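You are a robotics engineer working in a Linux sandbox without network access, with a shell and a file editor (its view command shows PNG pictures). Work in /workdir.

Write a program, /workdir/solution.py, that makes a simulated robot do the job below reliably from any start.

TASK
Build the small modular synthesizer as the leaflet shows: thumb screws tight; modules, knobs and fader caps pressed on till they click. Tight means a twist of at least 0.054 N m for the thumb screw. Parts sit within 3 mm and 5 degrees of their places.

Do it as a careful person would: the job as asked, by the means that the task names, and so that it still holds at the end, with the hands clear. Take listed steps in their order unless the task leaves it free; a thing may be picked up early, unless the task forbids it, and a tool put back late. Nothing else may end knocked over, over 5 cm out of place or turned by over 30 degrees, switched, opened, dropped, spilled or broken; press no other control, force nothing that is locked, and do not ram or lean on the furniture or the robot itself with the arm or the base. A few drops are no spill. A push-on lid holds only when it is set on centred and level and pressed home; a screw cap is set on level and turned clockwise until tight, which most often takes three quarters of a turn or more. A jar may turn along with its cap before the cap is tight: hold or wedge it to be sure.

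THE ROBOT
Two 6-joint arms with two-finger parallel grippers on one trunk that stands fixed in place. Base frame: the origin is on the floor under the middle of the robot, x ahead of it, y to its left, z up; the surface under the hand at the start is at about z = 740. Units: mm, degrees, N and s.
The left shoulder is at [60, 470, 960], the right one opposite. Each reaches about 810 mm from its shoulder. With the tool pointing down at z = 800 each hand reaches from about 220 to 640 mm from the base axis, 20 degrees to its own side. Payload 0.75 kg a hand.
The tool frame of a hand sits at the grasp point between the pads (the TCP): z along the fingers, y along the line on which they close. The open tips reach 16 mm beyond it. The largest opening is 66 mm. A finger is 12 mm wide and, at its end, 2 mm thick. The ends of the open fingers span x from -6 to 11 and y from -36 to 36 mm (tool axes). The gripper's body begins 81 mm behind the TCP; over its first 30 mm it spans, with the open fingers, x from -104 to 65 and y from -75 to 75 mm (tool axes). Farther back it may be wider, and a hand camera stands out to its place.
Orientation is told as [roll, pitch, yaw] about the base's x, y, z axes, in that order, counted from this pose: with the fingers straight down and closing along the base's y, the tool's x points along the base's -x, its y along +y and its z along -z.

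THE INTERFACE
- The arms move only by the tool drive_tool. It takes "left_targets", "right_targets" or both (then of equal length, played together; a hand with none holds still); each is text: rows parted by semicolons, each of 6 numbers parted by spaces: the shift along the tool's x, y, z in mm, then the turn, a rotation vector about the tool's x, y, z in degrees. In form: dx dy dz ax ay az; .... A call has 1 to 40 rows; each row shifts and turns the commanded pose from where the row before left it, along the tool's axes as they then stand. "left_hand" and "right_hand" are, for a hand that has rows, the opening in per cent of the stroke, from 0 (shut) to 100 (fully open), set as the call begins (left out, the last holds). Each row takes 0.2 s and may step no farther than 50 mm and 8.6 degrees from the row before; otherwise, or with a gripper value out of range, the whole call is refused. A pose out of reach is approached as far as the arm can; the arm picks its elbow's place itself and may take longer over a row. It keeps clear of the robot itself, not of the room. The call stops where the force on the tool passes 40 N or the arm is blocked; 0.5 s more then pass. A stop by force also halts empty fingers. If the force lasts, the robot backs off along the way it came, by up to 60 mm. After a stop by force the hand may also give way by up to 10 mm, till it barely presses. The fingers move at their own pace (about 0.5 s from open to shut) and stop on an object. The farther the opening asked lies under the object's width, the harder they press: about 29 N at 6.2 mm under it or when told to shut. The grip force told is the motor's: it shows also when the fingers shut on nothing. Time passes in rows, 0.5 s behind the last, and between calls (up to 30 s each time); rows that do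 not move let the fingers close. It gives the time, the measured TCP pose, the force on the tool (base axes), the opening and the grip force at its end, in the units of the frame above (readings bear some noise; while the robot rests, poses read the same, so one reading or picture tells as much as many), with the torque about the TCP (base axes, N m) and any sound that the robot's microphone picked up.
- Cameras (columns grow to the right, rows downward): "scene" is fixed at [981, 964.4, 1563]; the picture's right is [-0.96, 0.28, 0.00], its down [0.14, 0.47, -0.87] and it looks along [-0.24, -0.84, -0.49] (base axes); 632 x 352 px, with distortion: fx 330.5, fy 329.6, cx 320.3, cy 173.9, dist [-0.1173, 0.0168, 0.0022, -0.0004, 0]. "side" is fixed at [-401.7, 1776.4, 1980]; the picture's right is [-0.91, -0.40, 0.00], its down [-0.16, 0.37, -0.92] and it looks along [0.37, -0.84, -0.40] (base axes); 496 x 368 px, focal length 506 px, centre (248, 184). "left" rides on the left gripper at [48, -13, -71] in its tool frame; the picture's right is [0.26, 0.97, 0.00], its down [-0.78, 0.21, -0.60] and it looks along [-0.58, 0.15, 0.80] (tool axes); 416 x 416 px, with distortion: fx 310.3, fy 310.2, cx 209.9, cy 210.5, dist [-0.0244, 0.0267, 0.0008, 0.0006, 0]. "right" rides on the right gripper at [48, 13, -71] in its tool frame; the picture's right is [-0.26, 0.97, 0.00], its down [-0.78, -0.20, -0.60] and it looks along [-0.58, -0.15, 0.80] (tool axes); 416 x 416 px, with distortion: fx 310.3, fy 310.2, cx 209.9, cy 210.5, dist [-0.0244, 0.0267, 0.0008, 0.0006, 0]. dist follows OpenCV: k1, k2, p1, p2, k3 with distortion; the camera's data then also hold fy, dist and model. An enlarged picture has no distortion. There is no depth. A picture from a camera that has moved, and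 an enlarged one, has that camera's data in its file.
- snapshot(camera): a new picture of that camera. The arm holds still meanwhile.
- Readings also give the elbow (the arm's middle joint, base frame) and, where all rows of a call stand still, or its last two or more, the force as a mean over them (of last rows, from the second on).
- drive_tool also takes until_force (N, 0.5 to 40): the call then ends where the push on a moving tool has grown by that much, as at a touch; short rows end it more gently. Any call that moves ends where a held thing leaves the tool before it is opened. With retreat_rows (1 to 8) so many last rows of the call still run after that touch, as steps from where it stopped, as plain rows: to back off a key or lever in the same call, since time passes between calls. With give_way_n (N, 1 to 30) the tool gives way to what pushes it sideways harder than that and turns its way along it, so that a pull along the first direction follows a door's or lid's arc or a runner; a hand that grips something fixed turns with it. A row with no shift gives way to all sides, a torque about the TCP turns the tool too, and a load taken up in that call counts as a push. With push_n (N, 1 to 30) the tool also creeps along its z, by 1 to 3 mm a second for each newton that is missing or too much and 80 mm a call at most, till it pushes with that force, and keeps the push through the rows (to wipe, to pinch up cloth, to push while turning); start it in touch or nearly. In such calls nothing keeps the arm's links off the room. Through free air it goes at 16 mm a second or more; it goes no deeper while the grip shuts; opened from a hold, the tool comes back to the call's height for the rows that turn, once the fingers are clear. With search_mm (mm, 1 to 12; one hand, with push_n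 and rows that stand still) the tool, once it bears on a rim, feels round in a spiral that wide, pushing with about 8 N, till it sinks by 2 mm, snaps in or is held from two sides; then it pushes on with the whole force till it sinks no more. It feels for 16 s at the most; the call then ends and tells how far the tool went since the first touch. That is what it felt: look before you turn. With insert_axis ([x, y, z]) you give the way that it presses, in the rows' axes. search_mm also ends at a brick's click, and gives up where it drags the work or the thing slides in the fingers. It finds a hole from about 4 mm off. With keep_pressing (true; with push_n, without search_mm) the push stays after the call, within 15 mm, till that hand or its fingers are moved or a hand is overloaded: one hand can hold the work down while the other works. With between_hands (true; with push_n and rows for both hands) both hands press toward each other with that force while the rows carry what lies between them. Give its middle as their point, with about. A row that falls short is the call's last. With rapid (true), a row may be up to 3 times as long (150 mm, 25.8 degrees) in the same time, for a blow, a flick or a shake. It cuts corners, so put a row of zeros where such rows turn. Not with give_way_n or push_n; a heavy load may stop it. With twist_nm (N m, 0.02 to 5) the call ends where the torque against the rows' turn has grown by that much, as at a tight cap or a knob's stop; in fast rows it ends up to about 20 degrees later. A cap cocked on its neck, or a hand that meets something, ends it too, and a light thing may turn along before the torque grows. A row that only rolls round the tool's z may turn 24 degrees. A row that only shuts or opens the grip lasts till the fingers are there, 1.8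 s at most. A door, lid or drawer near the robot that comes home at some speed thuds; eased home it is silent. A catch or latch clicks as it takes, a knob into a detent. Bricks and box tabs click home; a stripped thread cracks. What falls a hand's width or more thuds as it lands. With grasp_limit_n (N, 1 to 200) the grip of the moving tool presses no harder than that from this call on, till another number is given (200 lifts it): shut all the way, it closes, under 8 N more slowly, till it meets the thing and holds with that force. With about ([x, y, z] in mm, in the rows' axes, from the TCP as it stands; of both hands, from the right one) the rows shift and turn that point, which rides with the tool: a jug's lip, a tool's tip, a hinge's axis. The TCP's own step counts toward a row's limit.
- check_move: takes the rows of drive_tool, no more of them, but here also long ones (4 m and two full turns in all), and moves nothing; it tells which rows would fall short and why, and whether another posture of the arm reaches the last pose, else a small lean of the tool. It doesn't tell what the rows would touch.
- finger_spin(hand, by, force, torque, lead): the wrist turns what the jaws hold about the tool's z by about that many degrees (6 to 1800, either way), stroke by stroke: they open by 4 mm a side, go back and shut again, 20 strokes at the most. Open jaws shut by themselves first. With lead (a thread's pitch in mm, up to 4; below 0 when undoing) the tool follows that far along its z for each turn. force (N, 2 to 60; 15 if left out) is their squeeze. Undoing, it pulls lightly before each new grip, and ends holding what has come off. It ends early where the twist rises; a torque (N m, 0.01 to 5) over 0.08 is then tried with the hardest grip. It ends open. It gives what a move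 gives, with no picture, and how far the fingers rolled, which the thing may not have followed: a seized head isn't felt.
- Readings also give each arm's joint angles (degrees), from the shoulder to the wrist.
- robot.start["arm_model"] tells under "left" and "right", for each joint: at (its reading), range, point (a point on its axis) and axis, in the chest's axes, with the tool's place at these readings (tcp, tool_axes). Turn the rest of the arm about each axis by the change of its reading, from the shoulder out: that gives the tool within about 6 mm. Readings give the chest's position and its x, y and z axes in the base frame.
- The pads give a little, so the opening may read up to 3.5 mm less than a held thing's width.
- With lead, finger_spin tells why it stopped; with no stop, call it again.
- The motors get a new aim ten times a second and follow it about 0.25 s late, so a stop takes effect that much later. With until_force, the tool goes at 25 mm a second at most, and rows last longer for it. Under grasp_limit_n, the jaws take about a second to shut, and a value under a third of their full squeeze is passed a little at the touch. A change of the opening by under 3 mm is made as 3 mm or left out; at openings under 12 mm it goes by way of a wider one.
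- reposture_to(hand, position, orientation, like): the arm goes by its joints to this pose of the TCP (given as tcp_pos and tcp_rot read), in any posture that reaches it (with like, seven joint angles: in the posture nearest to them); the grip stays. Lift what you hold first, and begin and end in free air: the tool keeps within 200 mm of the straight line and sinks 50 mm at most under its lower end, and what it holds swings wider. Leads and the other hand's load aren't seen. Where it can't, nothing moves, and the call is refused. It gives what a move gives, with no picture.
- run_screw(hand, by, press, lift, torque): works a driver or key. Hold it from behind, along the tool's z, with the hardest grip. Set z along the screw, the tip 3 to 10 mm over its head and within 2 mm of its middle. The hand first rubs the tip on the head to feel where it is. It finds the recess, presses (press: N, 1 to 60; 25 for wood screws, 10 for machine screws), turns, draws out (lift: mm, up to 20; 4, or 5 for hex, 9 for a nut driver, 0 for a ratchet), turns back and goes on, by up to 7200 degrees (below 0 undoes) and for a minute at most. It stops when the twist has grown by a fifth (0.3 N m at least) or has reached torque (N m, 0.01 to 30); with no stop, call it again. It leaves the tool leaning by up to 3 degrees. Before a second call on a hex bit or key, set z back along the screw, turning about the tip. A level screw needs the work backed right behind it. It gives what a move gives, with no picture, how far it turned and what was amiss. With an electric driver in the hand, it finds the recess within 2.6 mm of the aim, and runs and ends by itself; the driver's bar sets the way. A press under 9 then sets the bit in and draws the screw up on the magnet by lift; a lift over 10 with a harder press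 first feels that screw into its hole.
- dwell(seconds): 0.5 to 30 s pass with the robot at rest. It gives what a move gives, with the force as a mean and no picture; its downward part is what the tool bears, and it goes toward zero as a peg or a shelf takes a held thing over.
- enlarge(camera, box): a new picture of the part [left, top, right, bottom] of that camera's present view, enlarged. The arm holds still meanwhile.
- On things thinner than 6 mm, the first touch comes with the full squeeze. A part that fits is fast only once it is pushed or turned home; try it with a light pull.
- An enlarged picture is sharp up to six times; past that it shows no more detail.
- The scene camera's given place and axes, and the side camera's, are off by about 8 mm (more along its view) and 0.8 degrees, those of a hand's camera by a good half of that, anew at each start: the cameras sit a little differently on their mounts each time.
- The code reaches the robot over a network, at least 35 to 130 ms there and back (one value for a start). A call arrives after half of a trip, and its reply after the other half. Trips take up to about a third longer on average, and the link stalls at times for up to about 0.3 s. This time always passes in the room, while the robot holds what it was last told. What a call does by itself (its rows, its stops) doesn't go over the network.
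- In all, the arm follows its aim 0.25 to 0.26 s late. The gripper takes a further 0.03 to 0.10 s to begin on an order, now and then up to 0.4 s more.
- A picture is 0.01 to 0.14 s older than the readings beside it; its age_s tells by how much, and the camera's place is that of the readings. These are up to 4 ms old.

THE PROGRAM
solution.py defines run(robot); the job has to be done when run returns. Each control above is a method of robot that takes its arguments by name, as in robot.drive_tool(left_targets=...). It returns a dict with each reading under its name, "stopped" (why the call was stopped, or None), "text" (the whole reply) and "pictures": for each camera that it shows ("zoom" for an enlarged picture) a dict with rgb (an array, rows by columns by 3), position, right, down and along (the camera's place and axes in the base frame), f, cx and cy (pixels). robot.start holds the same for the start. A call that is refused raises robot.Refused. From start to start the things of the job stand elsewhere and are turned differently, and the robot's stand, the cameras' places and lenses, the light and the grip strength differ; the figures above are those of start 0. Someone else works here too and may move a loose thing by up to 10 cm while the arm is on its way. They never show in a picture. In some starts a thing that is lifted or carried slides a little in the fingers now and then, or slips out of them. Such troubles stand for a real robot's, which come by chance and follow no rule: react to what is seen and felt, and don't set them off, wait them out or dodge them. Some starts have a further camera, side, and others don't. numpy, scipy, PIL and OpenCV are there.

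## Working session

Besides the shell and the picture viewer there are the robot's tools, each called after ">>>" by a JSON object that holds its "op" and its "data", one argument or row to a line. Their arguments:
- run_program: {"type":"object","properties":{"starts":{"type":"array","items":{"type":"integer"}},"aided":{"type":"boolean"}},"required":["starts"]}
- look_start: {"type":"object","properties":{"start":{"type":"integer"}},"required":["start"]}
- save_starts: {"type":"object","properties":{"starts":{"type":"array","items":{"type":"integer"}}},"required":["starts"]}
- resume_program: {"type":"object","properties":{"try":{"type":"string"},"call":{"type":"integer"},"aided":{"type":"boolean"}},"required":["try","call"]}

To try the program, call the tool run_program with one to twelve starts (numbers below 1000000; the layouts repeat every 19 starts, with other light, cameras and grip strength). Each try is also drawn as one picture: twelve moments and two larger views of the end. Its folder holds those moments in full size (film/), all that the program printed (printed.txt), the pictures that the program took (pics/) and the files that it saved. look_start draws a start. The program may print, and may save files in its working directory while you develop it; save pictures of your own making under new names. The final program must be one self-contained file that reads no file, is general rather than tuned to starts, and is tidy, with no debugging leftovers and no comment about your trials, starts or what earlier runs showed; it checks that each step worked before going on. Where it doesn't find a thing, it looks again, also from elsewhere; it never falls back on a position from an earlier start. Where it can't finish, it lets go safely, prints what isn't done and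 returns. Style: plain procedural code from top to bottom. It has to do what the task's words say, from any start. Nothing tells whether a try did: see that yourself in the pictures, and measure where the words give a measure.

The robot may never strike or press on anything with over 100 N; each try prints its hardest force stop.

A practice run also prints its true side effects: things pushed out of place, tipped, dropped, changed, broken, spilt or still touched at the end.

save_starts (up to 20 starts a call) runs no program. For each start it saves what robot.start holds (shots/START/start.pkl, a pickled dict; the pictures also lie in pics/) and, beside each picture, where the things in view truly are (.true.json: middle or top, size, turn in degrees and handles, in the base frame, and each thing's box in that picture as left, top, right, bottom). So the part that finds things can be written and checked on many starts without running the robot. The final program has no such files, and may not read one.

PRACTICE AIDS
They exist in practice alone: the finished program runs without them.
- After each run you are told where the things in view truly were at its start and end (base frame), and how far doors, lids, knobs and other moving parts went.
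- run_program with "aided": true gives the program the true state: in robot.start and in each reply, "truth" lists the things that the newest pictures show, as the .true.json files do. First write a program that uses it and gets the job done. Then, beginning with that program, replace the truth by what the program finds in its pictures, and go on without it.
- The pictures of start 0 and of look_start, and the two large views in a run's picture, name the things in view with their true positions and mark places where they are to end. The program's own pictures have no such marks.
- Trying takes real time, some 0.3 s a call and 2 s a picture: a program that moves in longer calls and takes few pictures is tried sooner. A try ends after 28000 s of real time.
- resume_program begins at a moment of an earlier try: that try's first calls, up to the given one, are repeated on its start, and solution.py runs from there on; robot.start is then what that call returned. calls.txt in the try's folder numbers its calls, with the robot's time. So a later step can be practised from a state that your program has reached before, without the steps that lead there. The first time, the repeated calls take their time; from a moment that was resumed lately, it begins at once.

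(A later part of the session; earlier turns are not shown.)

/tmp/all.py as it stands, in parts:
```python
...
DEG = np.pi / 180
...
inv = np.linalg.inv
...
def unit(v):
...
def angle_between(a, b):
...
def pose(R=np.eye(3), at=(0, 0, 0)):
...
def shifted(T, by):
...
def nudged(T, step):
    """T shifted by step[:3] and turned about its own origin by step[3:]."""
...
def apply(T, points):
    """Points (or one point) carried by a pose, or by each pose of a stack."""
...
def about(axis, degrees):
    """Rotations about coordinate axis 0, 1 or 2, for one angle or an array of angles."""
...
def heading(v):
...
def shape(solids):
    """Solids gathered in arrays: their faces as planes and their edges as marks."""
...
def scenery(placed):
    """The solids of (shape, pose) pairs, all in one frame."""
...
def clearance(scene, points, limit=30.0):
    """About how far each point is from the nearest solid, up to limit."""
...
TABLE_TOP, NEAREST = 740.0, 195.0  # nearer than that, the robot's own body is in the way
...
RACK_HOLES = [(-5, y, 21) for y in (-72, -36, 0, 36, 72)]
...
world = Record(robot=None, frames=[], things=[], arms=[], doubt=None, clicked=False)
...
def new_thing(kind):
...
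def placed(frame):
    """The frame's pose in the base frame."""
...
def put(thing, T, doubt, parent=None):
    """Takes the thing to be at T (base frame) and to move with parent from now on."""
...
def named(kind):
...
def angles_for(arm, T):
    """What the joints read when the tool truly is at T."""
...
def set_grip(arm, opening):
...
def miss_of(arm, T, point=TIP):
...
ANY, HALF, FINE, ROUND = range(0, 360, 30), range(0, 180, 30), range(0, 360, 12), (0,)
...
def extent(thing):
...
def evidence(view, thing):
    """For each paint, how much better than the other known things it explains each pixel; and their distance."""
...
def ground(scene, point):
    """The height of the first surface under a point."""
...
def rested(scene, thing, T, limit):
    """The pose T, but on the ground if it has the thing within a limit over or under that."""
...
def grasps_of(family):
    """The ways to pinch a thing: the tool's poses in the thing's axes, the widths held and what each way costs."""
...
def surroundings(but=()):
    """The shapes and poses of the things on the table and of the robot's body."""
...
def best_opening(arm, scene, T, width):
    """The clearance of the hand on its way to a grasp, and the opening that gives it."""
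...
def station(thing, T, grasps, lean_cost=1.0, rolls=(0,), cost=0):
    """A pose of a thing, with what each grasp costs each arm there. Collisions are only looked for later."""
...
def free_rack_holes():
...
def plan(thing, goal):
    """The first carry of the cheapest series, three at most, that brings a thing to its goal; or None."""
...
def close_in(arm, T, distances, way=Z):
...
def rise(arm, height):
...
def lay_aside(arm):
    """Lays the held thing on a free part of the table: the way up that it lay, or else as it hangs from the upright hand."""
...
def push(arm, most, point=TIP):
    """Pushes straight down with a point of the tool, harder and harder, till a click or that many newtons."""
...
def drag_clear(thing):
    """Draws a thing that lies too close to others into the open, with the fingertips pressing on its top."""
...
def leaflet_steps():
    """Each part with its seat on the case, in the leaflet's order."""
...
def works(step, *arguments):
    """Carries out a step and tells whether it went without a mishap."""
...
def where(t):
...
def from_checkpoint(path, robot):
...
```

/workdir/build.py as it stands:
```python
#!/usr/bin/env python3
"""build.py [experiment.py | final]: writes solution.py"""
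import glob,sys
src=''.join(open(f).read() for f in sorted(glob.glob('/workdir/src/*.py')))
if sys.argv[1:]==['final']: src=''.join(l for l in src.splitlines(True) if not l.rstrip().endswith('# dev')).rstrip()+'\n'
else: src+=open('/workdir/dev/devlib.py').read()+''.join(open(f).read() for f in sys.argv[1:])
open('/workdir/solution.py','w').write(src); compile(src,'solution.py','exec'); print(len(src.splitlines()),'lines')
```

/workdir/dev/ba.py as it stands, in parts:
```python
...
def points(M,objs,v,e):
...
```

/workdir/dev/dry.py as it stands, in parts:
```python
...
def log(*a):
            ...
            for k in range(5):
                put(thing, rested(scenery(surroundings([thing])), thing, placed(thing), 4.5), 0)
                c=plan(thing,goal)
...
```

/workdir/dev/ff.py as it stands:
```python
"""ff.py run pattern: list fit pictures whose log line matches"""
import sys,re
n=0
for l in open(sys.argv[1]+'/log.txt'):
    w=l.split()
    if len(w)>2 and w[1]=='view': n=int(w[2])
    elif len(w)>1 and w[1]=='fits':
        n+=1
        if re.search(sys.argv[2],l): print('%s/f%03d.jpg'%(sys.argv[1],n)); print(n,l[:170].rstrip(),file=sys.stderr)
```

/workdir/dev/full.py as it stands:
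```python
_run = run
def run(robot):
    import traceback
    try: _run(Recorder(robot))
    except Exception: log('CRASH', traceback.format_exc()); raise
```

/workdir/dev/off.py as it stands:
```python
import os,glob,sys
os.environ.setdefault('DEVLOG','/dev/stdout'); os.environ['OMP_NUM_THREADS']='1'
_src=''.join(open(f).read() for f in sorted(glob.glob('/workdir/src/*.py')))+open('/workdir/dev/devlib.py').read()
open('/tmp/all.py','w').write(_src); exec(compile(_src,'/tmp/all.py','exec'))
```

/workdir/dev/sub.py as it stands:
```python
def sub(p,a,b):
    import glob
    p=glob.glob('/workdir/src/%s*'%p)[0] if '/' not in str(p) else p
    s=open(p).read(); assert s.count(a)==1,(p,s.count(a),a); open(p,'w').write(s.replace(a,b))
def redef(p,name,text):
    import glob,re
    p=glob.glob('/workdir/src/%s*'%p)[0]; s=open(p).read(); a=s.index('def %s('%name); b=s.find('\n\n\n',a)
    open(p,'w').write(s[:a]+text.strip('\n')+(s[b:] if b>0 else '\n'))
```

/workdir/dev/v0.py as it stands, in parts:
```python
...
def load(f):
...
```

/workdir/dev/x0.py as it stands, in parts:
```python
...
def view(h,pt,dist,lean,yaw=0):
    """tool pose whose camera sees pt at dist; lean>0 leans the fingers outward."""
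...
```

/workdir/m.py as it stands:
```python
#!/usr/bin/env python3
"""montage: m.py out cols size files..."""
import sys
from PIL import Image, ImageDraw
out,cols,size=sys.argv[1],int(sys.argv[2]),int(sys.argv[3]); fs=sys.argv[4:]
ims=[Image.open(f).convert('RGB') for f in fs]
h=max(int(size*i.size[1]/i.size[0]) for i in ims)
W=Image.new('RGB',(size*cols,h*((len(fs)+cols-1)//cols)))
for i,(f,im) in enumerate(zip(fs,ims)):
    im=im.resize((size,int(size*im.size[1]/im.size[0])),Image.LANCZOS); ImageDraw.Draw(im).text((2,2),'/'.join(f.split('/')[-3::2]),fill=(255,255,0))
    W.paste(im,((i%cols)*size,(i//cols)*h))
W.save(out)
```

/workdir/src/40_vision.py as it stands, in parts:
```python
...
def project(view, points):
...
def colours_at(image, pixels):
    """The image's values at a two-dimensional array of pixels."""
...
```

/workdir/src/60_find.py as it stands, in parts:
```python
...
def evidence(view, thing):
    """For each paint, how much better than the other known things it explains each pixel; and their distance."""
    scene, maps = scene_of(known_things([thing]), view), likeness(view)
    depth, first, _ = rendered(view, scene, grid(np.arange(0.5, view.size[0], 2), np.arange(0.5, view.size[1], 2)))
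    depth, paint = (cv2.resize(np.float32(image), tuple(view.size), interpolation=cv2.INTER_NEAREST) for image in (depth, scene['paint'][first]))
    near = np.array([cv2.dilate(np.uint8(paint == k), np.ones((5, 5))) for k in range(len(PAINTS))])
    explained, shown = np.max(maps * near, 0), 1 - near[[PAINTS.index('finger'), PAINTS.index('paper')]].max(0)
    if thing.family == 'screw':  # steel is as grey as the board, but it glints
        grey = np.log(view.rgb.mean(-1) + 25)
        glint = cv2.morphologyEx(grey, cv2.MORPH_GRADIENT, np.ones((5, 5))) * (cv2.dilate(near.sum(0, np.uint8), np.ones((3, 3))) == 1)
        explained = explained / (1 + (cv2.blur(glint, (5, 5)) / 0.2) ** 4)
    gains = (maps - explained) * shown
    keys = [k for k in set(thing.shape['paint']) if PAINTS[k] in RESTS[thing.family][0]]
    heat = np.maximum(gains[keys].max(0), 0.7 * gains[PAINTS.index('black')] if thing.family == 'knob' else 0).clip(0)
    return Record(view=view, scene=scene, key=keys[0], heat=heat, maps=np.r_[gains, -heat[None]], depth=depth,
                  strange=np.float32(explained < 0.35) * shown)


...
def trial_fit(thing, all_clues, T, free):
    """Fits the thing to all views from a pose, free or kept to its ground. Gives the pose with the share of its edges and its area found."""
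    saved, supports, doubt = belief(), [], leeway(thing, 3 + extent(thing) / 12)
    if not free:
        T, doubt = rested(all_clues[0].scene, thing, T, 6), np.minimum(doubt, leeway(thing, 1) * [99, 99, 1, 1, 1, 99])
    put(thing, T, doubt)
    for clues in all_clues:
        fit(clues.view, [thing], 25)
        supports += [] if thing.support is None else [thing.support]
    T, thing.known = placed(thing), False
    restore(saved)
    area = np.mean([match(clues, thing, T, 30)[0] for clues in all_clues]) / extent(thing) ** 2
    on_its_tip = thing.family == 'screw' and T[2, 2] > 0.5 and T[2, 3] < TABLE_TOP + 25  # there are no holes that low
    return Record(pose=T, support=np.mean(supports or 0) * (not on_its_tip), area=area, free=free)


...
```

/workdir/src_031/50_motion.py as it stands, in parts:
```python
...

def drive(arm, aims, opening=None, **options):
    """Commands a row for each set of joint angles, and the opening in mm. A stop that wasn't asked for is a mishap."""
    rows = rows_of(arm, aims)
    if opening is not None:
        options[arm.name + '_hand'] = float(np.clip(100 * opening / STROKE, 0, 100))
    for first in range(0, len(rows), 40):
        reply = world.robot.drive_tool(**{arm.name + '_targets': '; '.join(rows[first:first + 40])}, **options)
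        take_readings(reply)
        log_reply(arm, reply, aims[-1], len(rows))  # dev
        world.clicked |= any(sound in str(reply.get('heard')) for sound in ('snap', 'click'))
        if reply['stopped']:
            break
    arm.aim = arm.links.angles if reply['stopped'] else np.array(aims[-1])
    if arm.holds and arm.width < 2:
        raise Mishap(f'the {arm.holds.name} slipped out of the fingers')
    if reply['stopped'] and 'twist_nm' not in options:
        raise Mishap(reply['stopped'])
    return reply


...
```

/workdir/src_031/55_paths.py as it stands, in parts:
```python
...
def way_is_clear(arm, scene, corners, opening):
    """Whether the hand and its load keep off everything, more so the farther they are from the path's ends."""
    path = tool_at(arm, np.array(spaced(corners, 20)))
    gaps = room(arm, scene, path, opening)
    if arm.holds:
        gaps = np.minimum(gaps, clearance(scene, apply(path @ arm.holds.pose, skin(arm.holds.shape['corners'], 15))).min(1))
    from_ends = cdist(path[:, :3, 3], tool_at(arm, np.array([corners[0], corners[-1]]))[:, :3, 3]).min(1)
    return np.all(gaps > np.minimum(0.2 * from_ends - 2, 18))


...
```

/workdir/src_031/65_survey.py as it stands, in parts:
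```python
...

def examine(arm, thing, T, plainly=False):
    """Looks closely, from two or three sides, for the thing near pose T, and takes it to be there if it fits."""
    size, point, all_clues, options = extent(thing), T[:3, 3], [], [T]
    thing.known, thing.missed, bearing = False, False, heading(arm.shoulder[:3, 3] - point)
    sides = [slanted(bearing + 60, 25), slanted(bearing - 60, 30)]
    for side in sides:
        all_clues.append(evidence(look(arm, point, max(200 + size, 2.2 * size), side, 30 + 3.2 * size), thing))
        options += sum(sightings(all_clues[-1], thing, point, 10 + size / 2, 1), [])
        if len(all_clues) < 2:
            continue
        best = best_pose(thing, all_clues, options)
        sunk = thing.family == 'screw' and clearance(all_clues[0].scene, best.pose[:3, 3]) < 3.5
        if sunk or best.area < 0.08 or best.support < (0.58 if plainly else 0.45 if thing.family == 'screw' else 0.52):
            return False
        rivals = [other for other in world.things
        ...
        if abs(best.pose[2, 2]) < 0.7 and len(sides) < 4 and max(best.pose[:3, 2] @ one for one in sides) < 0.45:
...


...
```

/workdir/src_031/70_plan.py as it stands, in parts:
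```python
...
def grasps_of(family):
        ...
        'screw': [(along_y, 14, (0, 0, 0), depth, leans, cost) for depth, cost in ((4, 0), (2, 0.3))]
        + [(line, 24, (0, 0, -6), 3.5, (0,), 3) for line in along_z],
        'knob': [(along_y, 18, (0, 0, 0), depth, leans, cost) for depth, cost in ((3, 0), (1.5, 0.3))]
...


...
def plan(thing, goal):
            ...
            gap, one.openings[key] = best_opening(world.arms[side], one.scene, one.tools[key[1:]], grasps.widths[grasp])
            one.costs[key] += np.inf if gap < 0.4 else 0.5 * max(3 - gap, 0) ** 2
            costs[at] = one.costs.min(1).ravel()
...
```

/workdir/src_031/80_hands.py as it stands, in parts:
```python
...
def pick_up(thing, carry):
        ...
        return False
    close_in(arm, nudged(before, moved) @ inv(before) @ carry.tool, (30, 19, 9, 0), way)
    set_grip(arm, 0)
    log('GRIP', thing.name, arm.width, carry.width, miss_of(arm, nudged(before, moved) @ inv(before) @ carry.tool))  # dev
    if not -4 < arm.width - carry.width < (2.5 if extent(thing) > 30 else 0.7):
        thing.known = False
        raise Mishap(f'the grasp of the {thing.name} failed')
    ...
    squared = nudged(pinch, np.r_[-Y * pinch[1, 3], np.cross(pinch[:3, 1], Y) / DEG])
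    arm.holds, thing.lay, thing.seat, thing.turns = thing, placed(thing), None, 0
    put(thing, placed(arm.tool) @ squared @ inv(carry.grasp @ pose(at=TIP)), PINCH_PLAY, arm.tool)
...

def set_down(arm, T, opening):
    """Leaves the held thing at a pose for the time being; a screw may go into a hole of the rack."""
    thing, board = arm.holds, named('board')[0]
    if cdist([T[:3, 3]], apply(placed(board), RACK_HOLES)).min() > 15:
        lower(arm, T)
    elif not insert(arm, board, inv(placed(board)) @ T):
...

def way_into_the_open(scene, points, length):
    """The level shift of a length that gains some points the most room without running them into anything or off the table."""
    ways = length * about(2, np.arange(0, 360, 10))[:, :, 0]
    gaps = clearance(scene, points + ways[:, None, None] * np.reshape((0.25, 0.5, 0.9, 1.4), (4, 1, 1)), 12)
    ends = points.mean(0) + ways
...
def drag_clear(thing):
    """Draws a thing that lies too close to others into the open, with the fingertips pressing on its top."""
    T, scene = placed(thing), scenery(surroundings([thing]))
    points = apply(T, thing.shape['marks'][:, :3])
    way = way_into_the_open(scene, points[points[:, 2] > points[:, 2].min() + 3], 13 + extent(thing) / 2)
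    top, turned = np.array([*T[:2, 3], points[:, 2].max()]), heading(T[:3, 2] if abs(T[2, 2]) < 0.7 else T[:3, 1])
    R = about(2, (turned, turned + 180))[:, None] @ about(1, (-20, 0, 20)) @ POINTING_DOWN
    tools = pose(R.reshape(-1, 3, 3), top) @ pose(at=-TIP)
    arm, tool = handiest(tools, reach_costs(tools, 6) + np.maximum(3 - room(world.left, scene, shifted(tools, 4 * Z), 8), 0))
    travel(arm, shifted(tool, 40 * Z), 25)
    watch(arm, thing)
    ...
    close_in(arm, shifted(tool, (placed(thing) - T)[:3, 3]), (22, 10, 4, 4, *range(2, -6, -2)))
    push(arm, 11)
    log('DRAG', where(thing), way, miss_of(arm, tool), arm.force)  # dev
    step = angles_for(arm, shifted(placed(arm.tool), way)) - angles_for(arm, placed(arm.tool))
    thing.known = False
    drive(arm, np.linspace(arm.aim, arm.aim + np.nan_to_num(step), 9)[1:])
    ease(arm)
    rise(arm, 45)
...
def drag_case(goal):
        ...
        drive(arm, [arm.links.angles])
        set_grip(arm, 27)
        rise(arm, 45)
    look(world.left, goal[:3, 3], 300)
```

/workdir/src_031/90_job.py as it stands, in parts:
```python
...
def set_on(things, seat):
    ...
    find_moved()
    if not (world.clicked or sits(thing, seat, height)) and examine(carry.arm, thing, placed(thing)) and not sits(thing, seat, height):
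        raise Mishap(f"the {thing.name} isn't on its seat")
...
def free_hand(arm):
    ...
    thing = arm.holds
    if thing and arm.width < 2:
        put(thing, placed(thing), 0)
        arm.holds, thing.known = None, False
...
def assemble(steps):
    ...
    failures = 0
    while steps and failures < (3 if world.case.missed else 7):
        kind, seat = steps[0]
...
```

View /tmp/a.png

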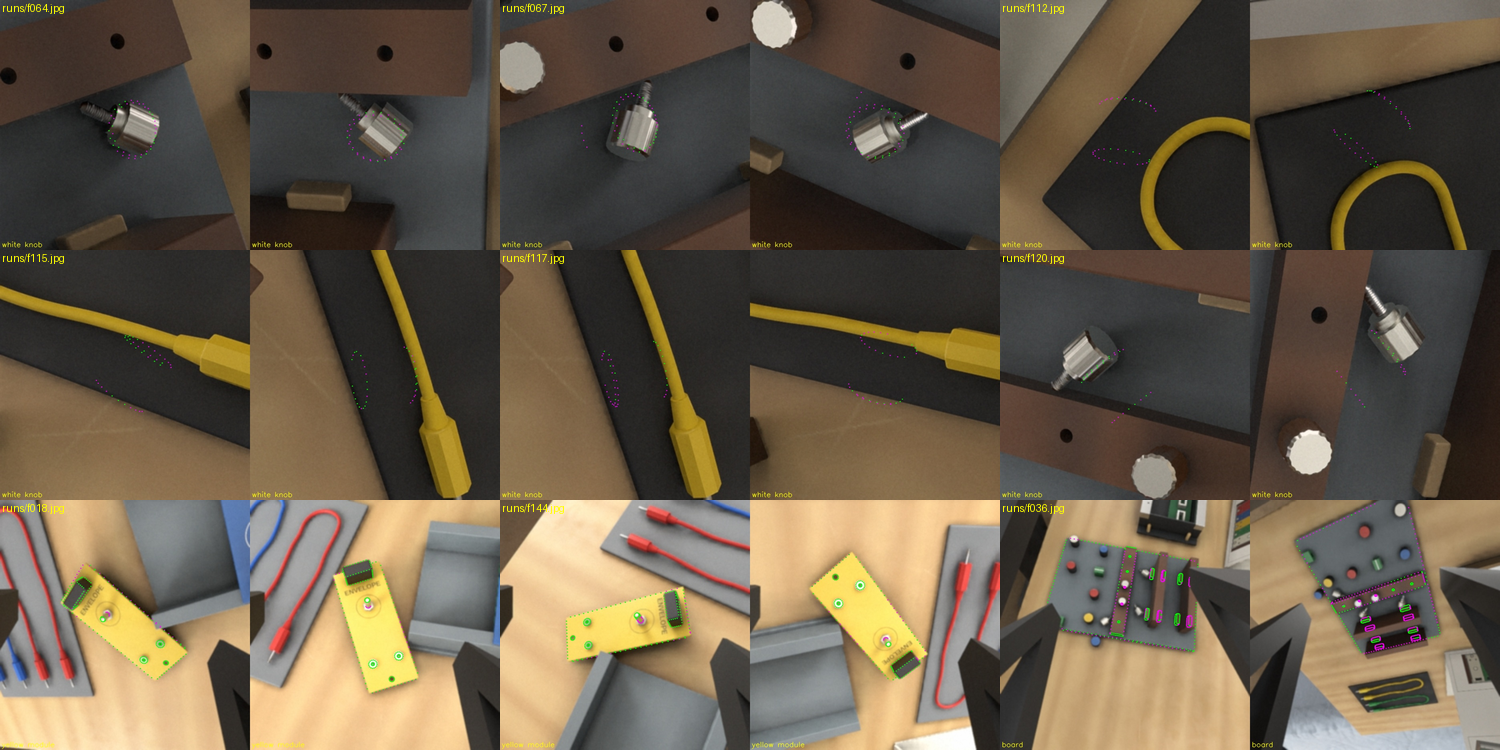

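```bash
cd /workdir; for k in board holder; do grep -a -h "fits $k" runs/0{27,28,31}_*/log.txt | awk '{print $4,$5}' | sort | head -14 | tr '\n' ','; echo; done; grep -a ' edge ' runs/031_start88/log.txt; cat > /tmp/t.py <<'E'
__import__('os').environ['DEVLOG']='/dev/null'
exec(open('/workdir/dev/off.py').read()); R={}
for f in sorted(glob.glob('/tmp/sset/*.pkl')):
    w,views,T,s,a,tr=pickle.load(open(f,'rb')); vars(world).update(vars(w)); n=os.path.basename(f)[:-4]
    if n[:5]=='false' and (T[2,3]>760 or a<.1) or n[:4] in('boar','rack') and int(n[-1])%2: continue
    for t in world.things:
        if t.family in('screw','cap','knob'): t.known=False
    thing=new_thing('screw'); o=[]
    for v in views:
        v.rgb=np.float32(v.rgb); c=evidence(v,thing)
        ring=T[:3,3]+(about(2,np.arange(0,360,10))[:,:,0]@v.camera[:3,:3].T)*np.reshape((20,24,28),(3,1,1))
        o.append(colours_at(c.strange,project(v,ring)).mean())
    R.setdefault(n[:4],[]).append((round(float(np.mean(o)),2),n[-7:],*T[:2,3].round().tolist()))
for k,v in R.items(): print(k,len(v),sorted(v)[::-1][:30 if k=='fals' else 5])
E
python3 /tmp/t.py
```

```text
s0.07 a0.01,s0.10 a0.04,s0.13 a-0.23,s0.38 a1.00,s0.46 a1.03,s0.48 a0.83,s0.54 a0.80,s0.55 a1.04,s0.56 a0.89,s0.60 a0.94,s0.63 a1.05,s0.68 a0.90,s0.68 a0.96,s0.68 a0.99,
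s0.31 a0.16,s0.31 a0.41,s0.33 a0.11,s0.33 a0.16,s0.42 a0.01,s0.43 a0.02,s0.45 a0.58,s0.47 a0.58,s0.51 a0.14,s0.54 a-0.02,s0.54 a0.10,s0.55 a-0.04,s0.58 a-0.01,s0.58 a-0.04,
 136.1 edge 180.0 -0.024 47.69574 19.081993
boar 54 [(0.27, '78_1786', 452.0, -365.0), (0.2, '93_1660', 379.0, -403.0), (0.2, '83_1704', 343.0, -184.0), (0.17, '87_0244', 413.0, -126.0), (0.17, '76_0414', 352.0, -324.0)]
fals 24 [(0.61, '43_1720', 704.0, -263.0), (0.59, '85_2787', 688.0, -260.0), (0.59, '74_2986', 627.0, -453.0), (0.59, '74_2449', 628.0, -393.0), (0.59, '51_2462', 701.0, -500.0), (0.59, '46_2823', 649.0, -404.0), (0.58, '85_3638', 687.0, -309.0), (0.58, '76_0433', 658.0, -389.0), (0.58, '74_3569', 627.0, -443.0), (0.58, '46_2328', 650.0, -435.0), (0.4, '88_0299', 653.0, -218.0), (0.36, '46_2807', 650.0, -457.0), (0.33, '85_5011', 688.0, -366.0), (0.23, '92_2147', 680.0, 127.0), (0.21, '92_2124', 687.0, 24.0), (0.14, '74_3193', 251.0, -189.0), (0.12, '74_2335', 250.0, -188.0), (0.03, '39_0392', 405.0, -133.0), (0.01, '88_0269', 237.0, -132.0), (0.0, '93_0275', 262.0, -185.0), (0.0, '93_0254', 263.0, -187.0), (0.0, '88_0290', 240.0, -131.0), (0.0, '88_0249', 238.0, -133.0), (0.0, '39_0378', 406.0, -134.0)]
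pane 3 [(0.26, '81_1060', 304.0, 123.0), (0.19, '81_1019', 305.0, 125.0), (0.12, '39_1358', 327.0, 74.0)]
rack 26 [(0.16, '53_0272', 471.0, -288.0), (0.15, '53_0264', 471.0, -324.0), (0.11, '89_0252', 421.0, -391.0), (0.11, '76_0454', 379.0, -285.0), (0.11, '52_0244', 367.0, -276.0)]
seat 8 [(0.62, '53_1483', 304.0, -108.0), (0.34, '74_2257', 325.0, -170.0), (0.32, '51_2422', 300.0, -216.0), (0.31, '46_2271', 348.0, -119.0), (0.28, '74_2216', 327.0, -171.0)]
tabl 13 [(0.0, '93_1763', 506.0, -89.0), (0.0, '92_2207', 286.0, -152.0), (0.0, '92_1953', 286.0, -151.0), (0.0, '92_1937', 286.0, -152.0), (0.0, '92_1228', 280.0, -135.0)]
```

```bash
cd /workdir && cat > /tmp/e.py <<'E'
exec(open('dev/sub.py').read())
redef('60','rested','''def rested(scene, thing, T):
    """The pose T, but with the thing on the ground, and a small one upright or level, if it nearly is so."""
    square = unit(T[:3, 2] * (Z if abs(T[2, 2]) > 0.7 else X + Y))
    if extent(thing) < 30 and angle_between(T[:3, 2], square) < 13:
        T = nudged(T, np.r_[0, 0, 0, np.cross(T[:3, 2], square) / DEG])
    gap = apply(T, thing.shape['marks'][:, :3])[:, 2].min() - ground(scene, T[:3, 3] + 5 * Z)
    return shifted(T, -gap * Z) if abs(gap) < (6.5 if extent(thing) < 30 else 4.5) else T
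''')
sub('60',"rested(all_clues[0].scene, thing, T, 6)","rested(all_clues[0].scene, thing, T)")
sub('90',"thing, placed(thing), 4.5)","thing, placed(thing))")
sub('65','''def examine(arm,''','''def credible(thing, all_clues, best, plainly):
    """Whether a fit is good enough. A screw isn't sunk in anything, and around a small part on the table there is wood, not a mat."""
    point, circle = best.pose[:3, 3], about(2, FINE)[:, :, 0] * np.reshape((20, 24, 28), (3, 1, 1))
    strange = np.mean([colours_at(clues.strange, project(clues.view, point + circle @ clues.view.camera[:3, :3].T)) for clues in all_clues])
    on_mat = extent(thing) < 30 and point[2] < TABLE_TOP + 13 and strange > 0.3
    sunk = thing.family == 'screw' and clearance(all_clues[0].scene, point) < 3.5
    needed = 0.58 if plainly else {'screw': 0.45, 'board': 0.35}.get(thing.family, 0.52)
    return not on_mat and not sunk and best.area > 0.08 and best.support > needed


def examine(arm,''')
sub('65','''        sunk = thing.family == 'screw' and clearance(all_clues[0].scene, best.pose[:3, 3]) < 3.5
        if sunk or best.area < 0.08 or best.support < (0.58 if plainly else 0.45 if thing.family == 'screw' else 0.52):
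''','''        if not credible(thing, all_clues, best, plainly):
''')
sub('70','''        + [(line, 24, (0, 0, -6), 3.5, (0,), 3) for line in along_z],''','''        + [(along_y, 3, (0, 0, -14.5), 3.5, (-110, -100, -90, 90, 100, 110), 1.5)] + [(line, 24, (0, 0, -6), 3.5, (0,), 3) for line in along_z],''')
sub('70','''    if thing.family == 'screw':
        stations += [station(thing, pose(at=hole + 8.5 * Z), grasps, cost=0.5) for hole in free_rack_holes()]
''','''    for hole in free_rack_holes() if thing.family == 'screw' else ():
        stations.append(station(thing, pose(at=hole + 8.5 * Z), grasps, cost=0.5))
        stations[-1].costs += 1.5 * (stations[-1].tools[..., 2, 0] < -0.5)  # from the hand's low side the camera judges a hole badly
''')
sub('70',"np.inf if gap < 0.4 else 0.5 * max(3 - gap, 0) ** 2","np.inf if gap < 0.4 else 0.5 * max(3 - gap, 0) ** 2 + 3 * max(1.8 - gap, 0)")
sub('80','''    close_in(arm, nudged(before, moved) @ inv(before) @ carry.tool, (30, 19, 9, 0), way)
    set_grip(arm, 0)
    log('GRIP', thing.name, arm.width, carry.width, miss_of(arm, nudged(before, moved) @ inv(before) @ carry.tool))  # dev
    if not -4 < arm.width - carry.width < (2.5 if extent(thing) > 30 else 0.7):
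''','''    T = nudged(before, moved) @ inv(before) @ carry.tool
    close_in(arm, shifted(T, 15 * way), (15, 4, 0), way)
    close_in(arm, T, (7, 0), way)
    if miss_of(arm, T)[2] > -3:
        set_grip(arm, 0)
    log('GRIP', thing.name, arm.width, carry.width, miss_of(arm, T))  # dev
    if not -4 < arm.width - carry.width < (2.5 if extent(thing) > 30 else 0.7):
''')
sub('80',"arm.holds, thing.lay, thing.seat, thing.turns = thing, placed(thing), None, 0","arm.holds, thing.lay, thing.width, thing.seat, thing.turns = thing, placed(thing), carry.width, None, 0")
sub('50','''def drive(arm, aims''','''def lost_hold(arm):
    """Whether the fingers have shut on nothing. A screw's stud is too thin to tell."""
    return arm.holds is not None and arm.width < min(2, arm.holds.width - 4)


def drive(arm, aims''')
sub('50',"    if arm.holds and arm.width < 2:\n","    if lost_hold(arm):\n")
sub('90',"    if thing and arm.width < 2:\n","    if lost_hold(arm):\n")
sub('80','''def set_down(arm, T, opening):
    """Leaves the held thing at a pose for the time being; a screw may go into a hole of the rack."""
    thing, board = arm.holds, named('board')[0]
    if cdist([T[:3, 3]], apply(placed(board), RACK_HOLES)).min() > 15:
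''','''def in_rack(T):
    return cdist([apply(T, -8.5 * Z)], apply(placed(named('board')[0]), RACK_HOLES)).min() < 6


def set_down(arm, T, opening):
    """Leaves the held thing at a pose for the time being; a screw may go into a hole of the rack."""
    thing, board = arm.holds, named('board')[0]
    if not in_rack(T):
''')
sub('80',"        set_grip(arm, 27)\n        rise(arm, 45)","        set_grip(arm, 22)\n        rise(arm, 45)")
sub('90',"(3 if world.case.missed else 7)","(3 if world.case.missed else 10)")
E
python3 /tmp/e.py; grep -n "in_rack" src/*; cat dev/dry.py
```

```text
src/80_hands.py:153:def in_rack(T):
src/80_hands.py:160:    if not in_rack(T):
import os; os.environ['DEVLOG']='/dev/null'
exec(open('/workdir/dev/off.py').read())
last={}
def log_plan(thing,ends,cost,checks): last['cost']=cost
def log(*a):
    if a[0]=='work pose': out.append('[W %.0f/%.0f %d,%d,%d]'%(a[1],a[2],a[3][0],a[3][1],a[4]))
for run in sys.argv[1:]:
    from_checkpoint(f'/workdir/runs/{run}/cp_survey.pkl',None); out=[]; case=world.case; t0=time.time(); done=set()
    for kind,seat in leaflet_steps():
        m=kind.endswith('module')
        if kind!='cheek' and m not in done: done.add(m); put(case,work_pose(m),0)
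        things=[t for t in named(kind) if t.seat is None and t.known]; goal=placed(case)@seat; s=kind.split()[-1][:2]+':'
        things.sort(key=lambda thing: norm((placed(thing) - goal)[:3, 3]) - 500 * placed(thing)[2, 2])
        for thing in things:
            for k in range(5):
                put(thing, rested(scenery(surroundings([thing])), thing, placed(thing), 4.5), 0)
                c=plan(thing,goal)
                if not c: s+='X'; break
                s+=('%.0f'%last['cost'] if k==0 else '')+c.arm.name[0]; put(thing,c.target,0)
                if c.final: break
            if c: break
        else: s+='!!'+where(thing)
        out.append(s); put(thing,goal,0,case); thing.seat=seat; thing.known=False; case.shape=joined(case.shape,thing.shape,seat[:3,3])
    print(run,'L',int(run.split('start')[1])%19,' '.join(out),'%.0fs'%(time.time()-t0),flush=True)
```

```bash
cd /workdir && cat > /tmp/e.py <<'E'
exec(open('dev/sub.py').read())
sub('70',"(-110, -100, -90, 90, 100, 110)","(-120, -110, -100, 100, 110, 120)")
sub('90','''    if arm.holds:
        rise(arm, 35)
        lay_aside(arm)
''','''    if arm.holds:
        rise(arm, 35)
        if not (in_rack(thing.lay) and works(set_down, arm, thing.lay, arm.width + 9)) and arm.holds:
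            lay_aside(arm)
''')
sub('80','''    push(arm, 11)
    log('DRAG', where(thing), way, miss_of(arm, tool), arm.force)  # dev
    step = angles_for(arm, shifted(placed(arm.tool), way)) - angles_for(arm, placed(arm.tool))
    thing.known = False
    drive(arm, np.linspace(arm.aim, arm.aim + np.nan_to_num(step), 9)[1:])
''','''    log('DRAG', where(thing), way, miss_of(arm, tool), arm.force)  # dev
    thing.known, end = False, angles_for(arm, shifted(placed(arm.tool), way))
    for share in (1, 0.7, 0.7):  # the soft joints have to be aimed beyond the end
        drive(arm, np.linspace(arm.aim, arm.aim + share * np.nan_to_num(end - arm.links.angles), 7)[1:])
''')
E
python3 /tmp/e.py; sed -i 's/placed(thing), 4.5)/placed(thing))/; s/+c.arm.name\[0\];/+c.arm.name[0]+"s"*int(c.width==3);/' dev/dry.py; python3 build.py dev/full.py; python3 dev/lint.py; (python3 dev/dry.py 031_start{76,78,83,84} > /tmp/o1 & python3 dev/dry.py 031_start{85,89,92,93} > /tmp/o2; wait); cat /tmp/o1 /tmp/o2 | sed 's/mo:[0-9a-z]* //g;s/\[W[^]]*\] //g'
```

```text
2217 lines
unused local recorded_views start
unused top {'colour_stats', 'show_stats', 'true_pose', 'recorded_views', 'sheet', 'resume', 'time', 'wire'}
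longest 383
031_start76 L 0 ch:0r ch:2rl sc:1r sc:0r sc:16rsrr sc:11rrr sc:10rrr kn:2r kn:1r kn:0r kn:0r kn:0r kn:0r ca:0r ca:5rr 32s
031_start78 L 2 ch:1r ch:3rl sc:3r sc:1r sc:10rrr sc:7rr sc:26rsl kn:5r kn:3r kn:2r kn:1r kn:1r kn:0r ca:0r ca:9r 24s
031_start83 L 7 ch:0r ch:10rll sc:0r sc:0r sc:0r sc:15rsrr sc:8rrr kn:2r kn:1r kn:0r kn:7rrr kn:0r kn:0r ca:0r ca:6rrr 27s
031_start84 L 8 ch:0r ch:2rl sc:1r sc:8rrr sc:9rsrr sc:7rr sc:6rr kn:2r kn:1r kn:1r kn:0r kn:0r kn:0r ca:0r ca:6rrr 21s
031_start85 L 9 ch:4r ch:5rl sc:6rl sc:6rl sc:X11rr sc:X9rr sc:X!!screw [433.9 -91.1 755.8] yaw 20.9 tilt 90.0 kn:2rl kn:2rl kn:1l kn:2rl kn:2rl kn:1l ca:2rl ca:9rr 39s
031_start89 L 13 ch:0r ch:3rl sc:0r sc:6rr sc:X7rr sc:XX!!screw [ 400.7 -435.9  755.9] yaw 170.0 tilt 90.0 sc:X!!screw [ 397.4 -354.   755.8] yaw 13.3 tilt 90.0 kn:0r kn:0r kn:0r kn:5rr kn:0r kn:0r ca:12rllr ca:8rr 60s
031_start92 L 16 ch:0r ch:4rl sc:0r sc:0r sc:8rrr sc:8rrr sc:7rr kn:0r kn:0r kn:0r kn:0r kn:0r kn:0r ca:0r ca:11rllr 38s
031_start93 L 17 ch:0r ch:11rll sc:14rrr sc:8rrr sc:6rr sc:16rsrrr sc:14rsl kn:0r kn:2r kn:0r kn:0r kn:0r kn:10rl ca:0r ca:21rlr 70s
```

```bash
cd /workdir && cat > dev/gaps.py <<'E'
import os; os.environ['DEVLOG']='/dev/stdout'
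exec(open('/workdir/dev/off.py').read())
for run in sys.argv[1:]:
    from_checkpoint(f'/workdir/runs/{run}/cp_s8.pkl',None); B=placed(named('board')[0])
    for thing in named('screw'):
        if not thing.known or abs(placed(thing)[2,2])>.7: continue
        put(thing, rested(scenery(surroundings([thing])), thing, placed(thing)), 0); g=grasps_of('screw'); one=station(thing,placed(thing),g)
        scene=scenery(surroundings()); out={}
        for w in (14,3,24):
            c=one.costs[1]+1e9*(g.widths!=w); ks=[np.unravel_index(k,c.shape) for k in np.argsort(c.ravel())[:40] if c.ravel()[k]<99]
            out[w]=max([(round(float(best_opening(world.right,scene,one.tools[k],w)[0]),1),-round(float(c[k]),1)) for k in ks] or [()])
        L=inv(B)@placed(thing)
        if out[14][0]<3: print(run[-2:],L[:3,3].round(),'hz %.0f'%heading(L[:3,2]),out); plan(thing,placed(world.case)@leaflet_steps()[11][1])
E
(python3 dev/gaps.py 031_start{85,78} > /tmp/o1 & python3 dev/gaps.py 031_start{89,93} | cat > /tmp/o2; wait); python3 dev/gaps.py 031_start{85,78} | cat - /tmp/o2| sed 's/  */ /g' | cut -c1-330
```

```text
 0.0 plan screw [ 448.5 -129. 756. ] yaw -103.2 tilt 90.0 cost 9.0 checks 166 r [ 449. -129. 756.] lean 20/-1 op 4 > r [ 415. -420. 747.] lean 20/0 op 13 > r [ 415. -420. 747.] lean 40/0 op 13 > r [411. -92. 770.] lean 50/0 op 13 > r [411. -92. 770.] lean 10/0 op 7 > r [339. 46. 794.] lean 10/0 op 7
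 0.0 plan screw [ 466.2 -354.5 755.8] yaw -142.7 tilt 90.0 cost 9.4 checks 264 r [ 466. -355. 756.] lean 10/0 op 13 > r [ 415. -420. 747.] lean 10/0 op 13 > r [ 415. -420. 747.] lean 40/0 op 13 > r [ 442. -348. 769.] lean 50/0 op 13 > r [ 442. -348. 769.] lean 0/0 op 13 > r [311. -84. 795.] lean 0/-0 op 13
 0.0 plan screw [ 475.5 -228.5 755.8] yaw -11.4 tilt 90.0 cost 8.2 checks 109 r [ 476. -229. 756.] lean 2/-2 op 4 > r [ 415. -420. 747.] lean 0/0 op 13 > r [ 415. -420. 747.] lean 40/0 op 13 > r [ 442. -348. 769.] lean 50/0 op 13 > r [ 442. -348. 769.] lean 0/0 op 13 > r [311. -84. 795.] lean 0/-0 op 13
85 [18. 70. 16.] hz -64 {14: (-1.9, -0.2), 3: (-4.6, -1.5), 24: (-3.8, -1.5)}
85 [33. 35. 16.] hz -13 {14: (2.3, -0.4), 3: (0.9, -0.8), 24: (-1.2, -1.6)}
78 [ 20. -78. 16.] hz 129 {14: (0.5, -0.6), 3: (2.4, -0.8), 24: (1.0, -2.1)}
78 [25. 48. 16.] hz 80 {14: (2.4, -0.2), 3: (1.8, -0.8), 24: (3.1, -1.5)}
 0.0 plan screw [ 336.6 -219. 755.9] yaw -145.3 tilt 90.0 cost 15.1 checks 494 r [ 337. -219. 756.] lean 14/-14 op 4 > r [505. -90. 747.] lean 15/15 op 4 > r [505. -90. 747.] lean 40/0 op 13 > r [ 361. -379. 770.] lean 50/0 op 13 > r [ 361. -379. 770.] lean 0/0 op 13 > r [ 308. -155. 795.] lean 0/-0 op 7
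 0.0 plan screw [ 382. -385.1 756. ] yaw -113.5 tilt 90.0 cost 14.9 checks 480 r [ 382. -385. 756.] lean 20/-1 op 13 > r [490. 0. 747.] lean 20/0 op 13 > l [490. 0. 747.] lean 50/0 op 13 > l [ 308. -155. 795.] lean 40/0 op 7
 0.0 plan screw [ 387.6 -308.2 755.9] yaw 41.1 tilt 90.0 cost 5.9 checks 59 r [ 388. -308. 756.] lean 40/-0 op 4 > r [ 361. -379. 770.] lean 50/0 op 13 > r [ 361. -379. 770.] lean 0/0 op 13 > r [ 308. -155. 795.] lean 0/-0 op 7
 0.0 plan screw [ 337.9 -359.7 756. ] yaw -33.6 tilt 90.0 cost 15.4 checks 552 r [ 338. -360. 756.] lean 10/-0 op 13 > r [505. -90. 747.] lean 10/0 op 13 > r [505. -90. 747.] lean 30/0 op 13 > r [490. 0. 747.] lean 30/0 op 13 > l [490. 0. 747.] lean 50/0 op 13 > l [ 308. -155. 795.] lean 40/0 op 7
89 [-28. 1. 16.] hz 102 {14: (-1.8, -0.4), 3: (-1.0, -2.7), 24: (-1.2, -1.5)}
89 [-25. -81. 16.] hz -101 {14: (-3.9, -0.2), 3: (-2.7, -3.6), 24: (-2.2, -2.6)}
93 [-31. 88. 16.] hz 125 {14: (-1.1, -0.1), 3: (-2.9, -6.2), 24: (-3.8, -1.9)}
93 [ 16. -78. 16.] hz 157 {14: (-0.3, -0.9), 3: (2.3, -0.8), 24: (-3.0, -2.3)}
93 [21. -1. 16.] hz -48 {14: (1.2, -0.6), 3: (-3.4, -5.9), 24: (-3.9, -1.5)}
93 [-29. -53. 16.] hz 57 {14: (-0.7, -0.8), 3: (2.5, -1.0), 24: (-0.4, -1.7)}
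```

```bash
cd /workdir; python3 m.py /tmp/a.png 2 700 $(python3 dev/ff.py runs/031_start89 'fits screw s0.[5-9].*\[ ?(40[01]. -43[5-7]|39[6-8]. -35[3-5])' | head -2) $(python3 dev/ff.py runs/031_start85 'fits screw s0.[5-9].*\[ ?43[3-5]. +-9[0-2]' | head -1) $(python3 dev/ff.py runs/031_start93 'fits screw s0.[5-9].*\[ ?33[5-7]. +-2[12]' | head -1) 2>/dev/null; dev/lg 031_start89 'DRAG|GRIP screw|plan screw' 130 | sed 's/  */ /g' | awk '$1>1050' | head -14
```

```text
1144.1 plan screw [ 456.5 -365.1 756. ] yaw -125.6 tilt 91.5 cost 6.3 checks 33 r [ 456. -365. 756.] lean 32/-4 op 4 > r [ 420. 
1163.9 GRIP screw 11.9 14 [ 0.22 -0.67 1.41]
1195.0 plan screw [ 419.4 -390.2 769.1] yaw 104.7 tilt 2.6 cost 0.0 checks 2 r [ 419. -390. 769.] lean 3/0 op 13 > r [ 333. -115
1211.0 GRIP screw 11.9 14 [ 0.62 -0.48 1.65]
1370.8 DRAG screw [ 393.5 -355.4 755.8] yaw 83.2 tilt 87.1 [-7.01 19.26 0. ] [3.34 0.95 3.31] [-0.23 -0.22 12.74]
1416.4 DRAG screw [ 393.5 -354.1 756.1] yaw -175.4 tilt 89.9 [-7.01 19.26 0. ] [-1.15 -0.32 2.45] [-0.9 -0.3 12.6]
1463.4 DRAG screw [ 393.7 -352.1 756.1] yaw 66.4 tilt 87.9 [-7.01 19.26 0. ] [-0.88 -0.08 1.96] [-2.2 -1.04 11.99]
1507.2 DRAG screw [ 396.7 -437. 755.9] yaw -130.2 tilt 89.7 [-20.5 0. 0. ] [5.76 1.8 2.45] [-6.48 -0.06 15.58]
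1529.2 plan screw [ 388.6 -436.8 755.9] yaw -115.9 tilt 89.3 cost 8.2 checks 170 r [ 389. -437. 756.] lean 39/-0 op 4 > r [ 417.
1542.9 GRIP screw 11.9 14 [-0.92 0.72 0.6 ]
1575.4 plan screw [ 416.9 -284.1 769.8] yaw 120.0 tilt 2.7 cost 0.0 checks 2 r [ 417. -284. 770.] lean 3/-0 op 13 > r [ 349. -16
1589.2 GRIP screw 12.2 14 [-0.01 -0.01 -0.01]
1746.0 DRAG screw [ 390.4 -344.2 755. ] yaw 179.4 tilt 175.7 [-7.01 19.26 0. ] [11.88 4.64 7.08] [-1.82 -0.88 13.1 ]
1763.9 plan screw [ 378.9 -339.3 756. ] yaw 0.2 tilt 88.2 cost 5.6 checks 26 r [ 379. -339. 756.] lean 28/0 op 7 > r [ 416. -39279  229.8 fits screw s0.82 a0.46 [ 398. -354.  756.] tilt 87 hz 103 hx 81 | s0.45 a0.37 [ 398. -356.  754.] tilt 179 hz -37 hx -180
81  232.9 fits screw s0.79 a0.40 [ 398. -354.  756.] tilt 88 hz 103 hx 69 | s0.38 a0.24 [ 398. -361.  756.] tilt 173 hz -156 hx -178
84  240.7 fits screw s0.88 a0.40 [ 400. -436.  756.] tilt 89 hz -98 hx -100 | s0.52 a0.37 [ 400. -434.  755.] tilt 176 hz 146 hx -178
86  245.7 fits screw s0.81 a0.34 [ 401. -436.  756.] tilt 89 hz -98 hx -94 | s0.45 a0.41 [ 402. -435.  755.] tilt 177 hz -157 hx -177
243 1433.6 fits screw s0.82 a0.36 [ 394. -352.  756.] tilt 87 hz 103 hx 72 | s0.30 a0.31 [ 396. -355.  758.] tilt 105 hz -74 hx 108
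78  237.3 fits screw s0.84 a0.45 [434. -91. 756.] tilt 92 hz -65 hx 108 | s0.58 a0.38 [433. -91. 754.] tilt 174 hz -27 hx 176
80  242.3 fits screw s0.78 a0.32 [434. -91. 756.] tilt 92 hz -65 hx 104 | s0.46 a0.31 [435. -88. 756.] tilt 177 hz 110 hx -178
77  221.9 fits screw s0.82 a0.49 [ 336. -220.  756.] tilt 88 hz 124 hx 117 | s0.57 a0.46 [ 336. -222.  755.] tilt 178 hz 147 hx -180
79  226.1 fits screw s0.83 a0.46 [ 336. -220.  756.] tilt 87 hz 124 hx 108 | s0.54 a0.47 [ 336. -221.  755.] tilt 178 hz 124 hx 180
```

View /tmp/a.png

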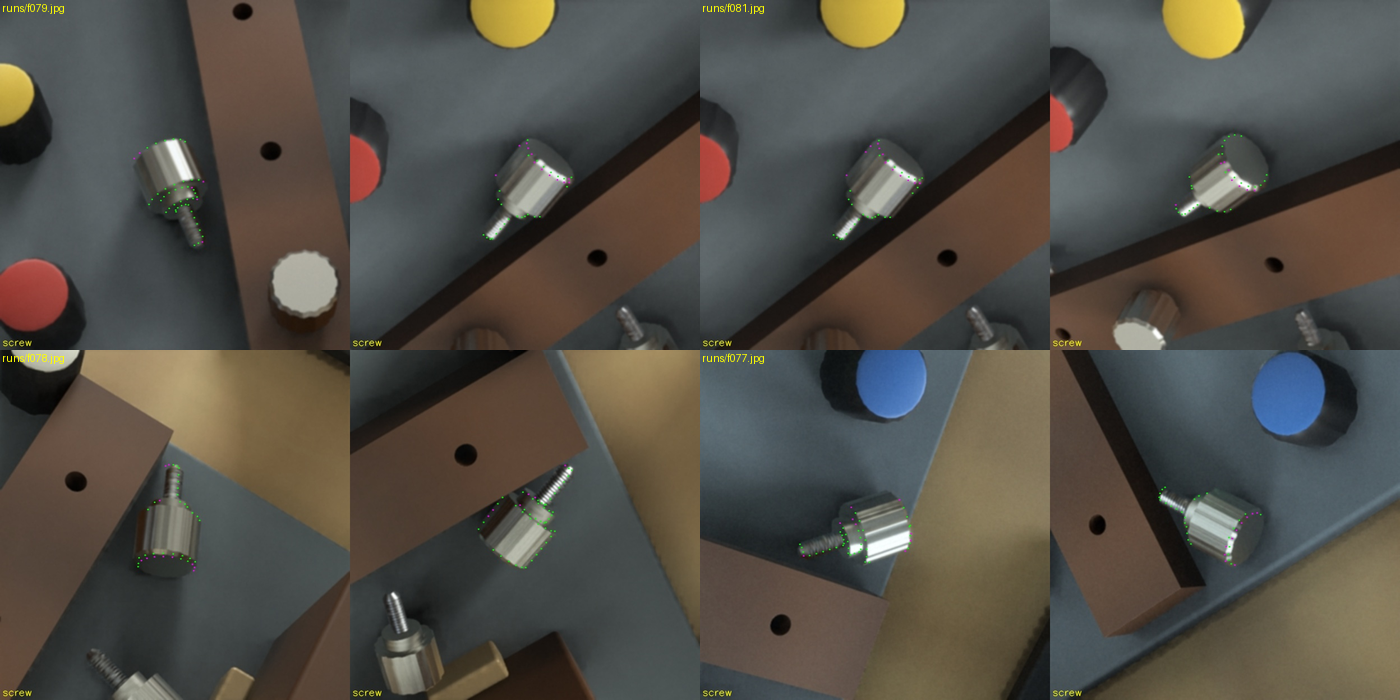

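```bash
cd /workdir && cat > /tmp/e.py <<'E'
exec(open('dev/sub.py').read())
sub('80','''def way_into_the_open(scene, points, length):
    """The level shift of a length that gains some points the most room without running them into anything or off the table."""
    ways = length * about(2, np.arange(0, 360, 10))[:, :, 0]
''','''def way_into_the_open(scene, points, length, bearings):
    """The level shift of a length that gains some points the most room without running them into anything or off the table."""
    ways = length * about(2, bearings)[:, :, 0]
''')
sub('80','''with the fingertips pressing on its top."""''','''with the fingertips pressing on its top.
    A round one is rolled."""''')
sub('80','''    way = way_into_the_open(scene, points[points[:, 2] > points[:, 2].min() + 3], 13 + extent(thing) / 2)
    top, turned = np.array([*T[:2, 3], points[:, 2].max()]), heading(T[:3, 2] if abs(T[2, 2]) < 0.7 else T[:3, 1])
''','''    top, turned = np.array([*T[:2, 3], points[:, 2].max()]), heading(T[:3, 2] if abs(T[2, 2]) < 0.7 else T[:3, 1])
    rolls = thing.family in ('screw', 'knob') and abs(T[2, 2]) < 0.7
    length, bearings = (13, (turned + 90, turned - 90)) if rolls else (13 + extent(thing) / 2, FINE)
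    way = way_into_the_open(scene, points[points[:, 2] > points[:, 2].min() + 3], length, bearings)
''')
E
python3 /tmp/e.py; python3 build.py dev/full.py; python3 dev/lint.py | head -3; cat > /tmp/t.py <<'E'
exec(open('/workdir/dev/off.py').read())
class Stop(Exception): pass
old=way_into_the_open
def way_into_the_open(*a): print('way',old(*a).round()); raise Stop
for run in ('85','78','89','93'):
    from_checkpoint(f'/workdir/runs/031_start{run}/cp_s8.pkl',None); B=placed(named('board')[0])
    for t in named('screw'):
        if t.known:
            print(run,(inv(B)@placed(t))[:3,3].round(),in_rack(placed(t)),end=' ')
            try: drag_clear(t)
            except Stop: pass
E
python3 /tmp/t.py | tr '\n' ';'; rm -rf src_032; cp -r src src_032
```

```text
2220 lines
unused local recorded_views start
unused top {'true_pose', 'recorded_views', 'colour_stats', 'time', 'show_stats', 'resume', 'wire', 'sheet'}
longest 383
85 [18. 70. 15.] False way [12.  6.  0.];85 [33. 35. 16.] False way [ -3. -13.   0.];85 [ 31. -62.  16.] False way [ -2. -13.   0.];85 [ -5. -72.  30.] True way [-20.   0.   0.];78 [29.  3. 16.] False way [ 8. 11.  0.];78 [ 20. -78.  15.] False way [10.  8.  0.];78 [25. 48. 16.] False way [13. -3.  0.];78 [ 60. 192.   6.] False way [  6. -11.   0.];89 [ 31. -10.  15.] False way [ 3. 13.  0.];89 [-28.   1.  16.] False way [-13.  -3.   0.];89 [-25. -81.  16.] False way [-13.   2.   0.];89 [30. 68. 16.] False way [ 5. 12.  0.];93 [-31.  88.  15.] False way [-11.  -7.   0.];93 [ 16. -78.  15.] False way [ 5. 12.  0.];93 [21. -1. 16.] False way [10.  9.  0.];93 [-29. -53.  15.] False way [-11.   7.   0.];
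```

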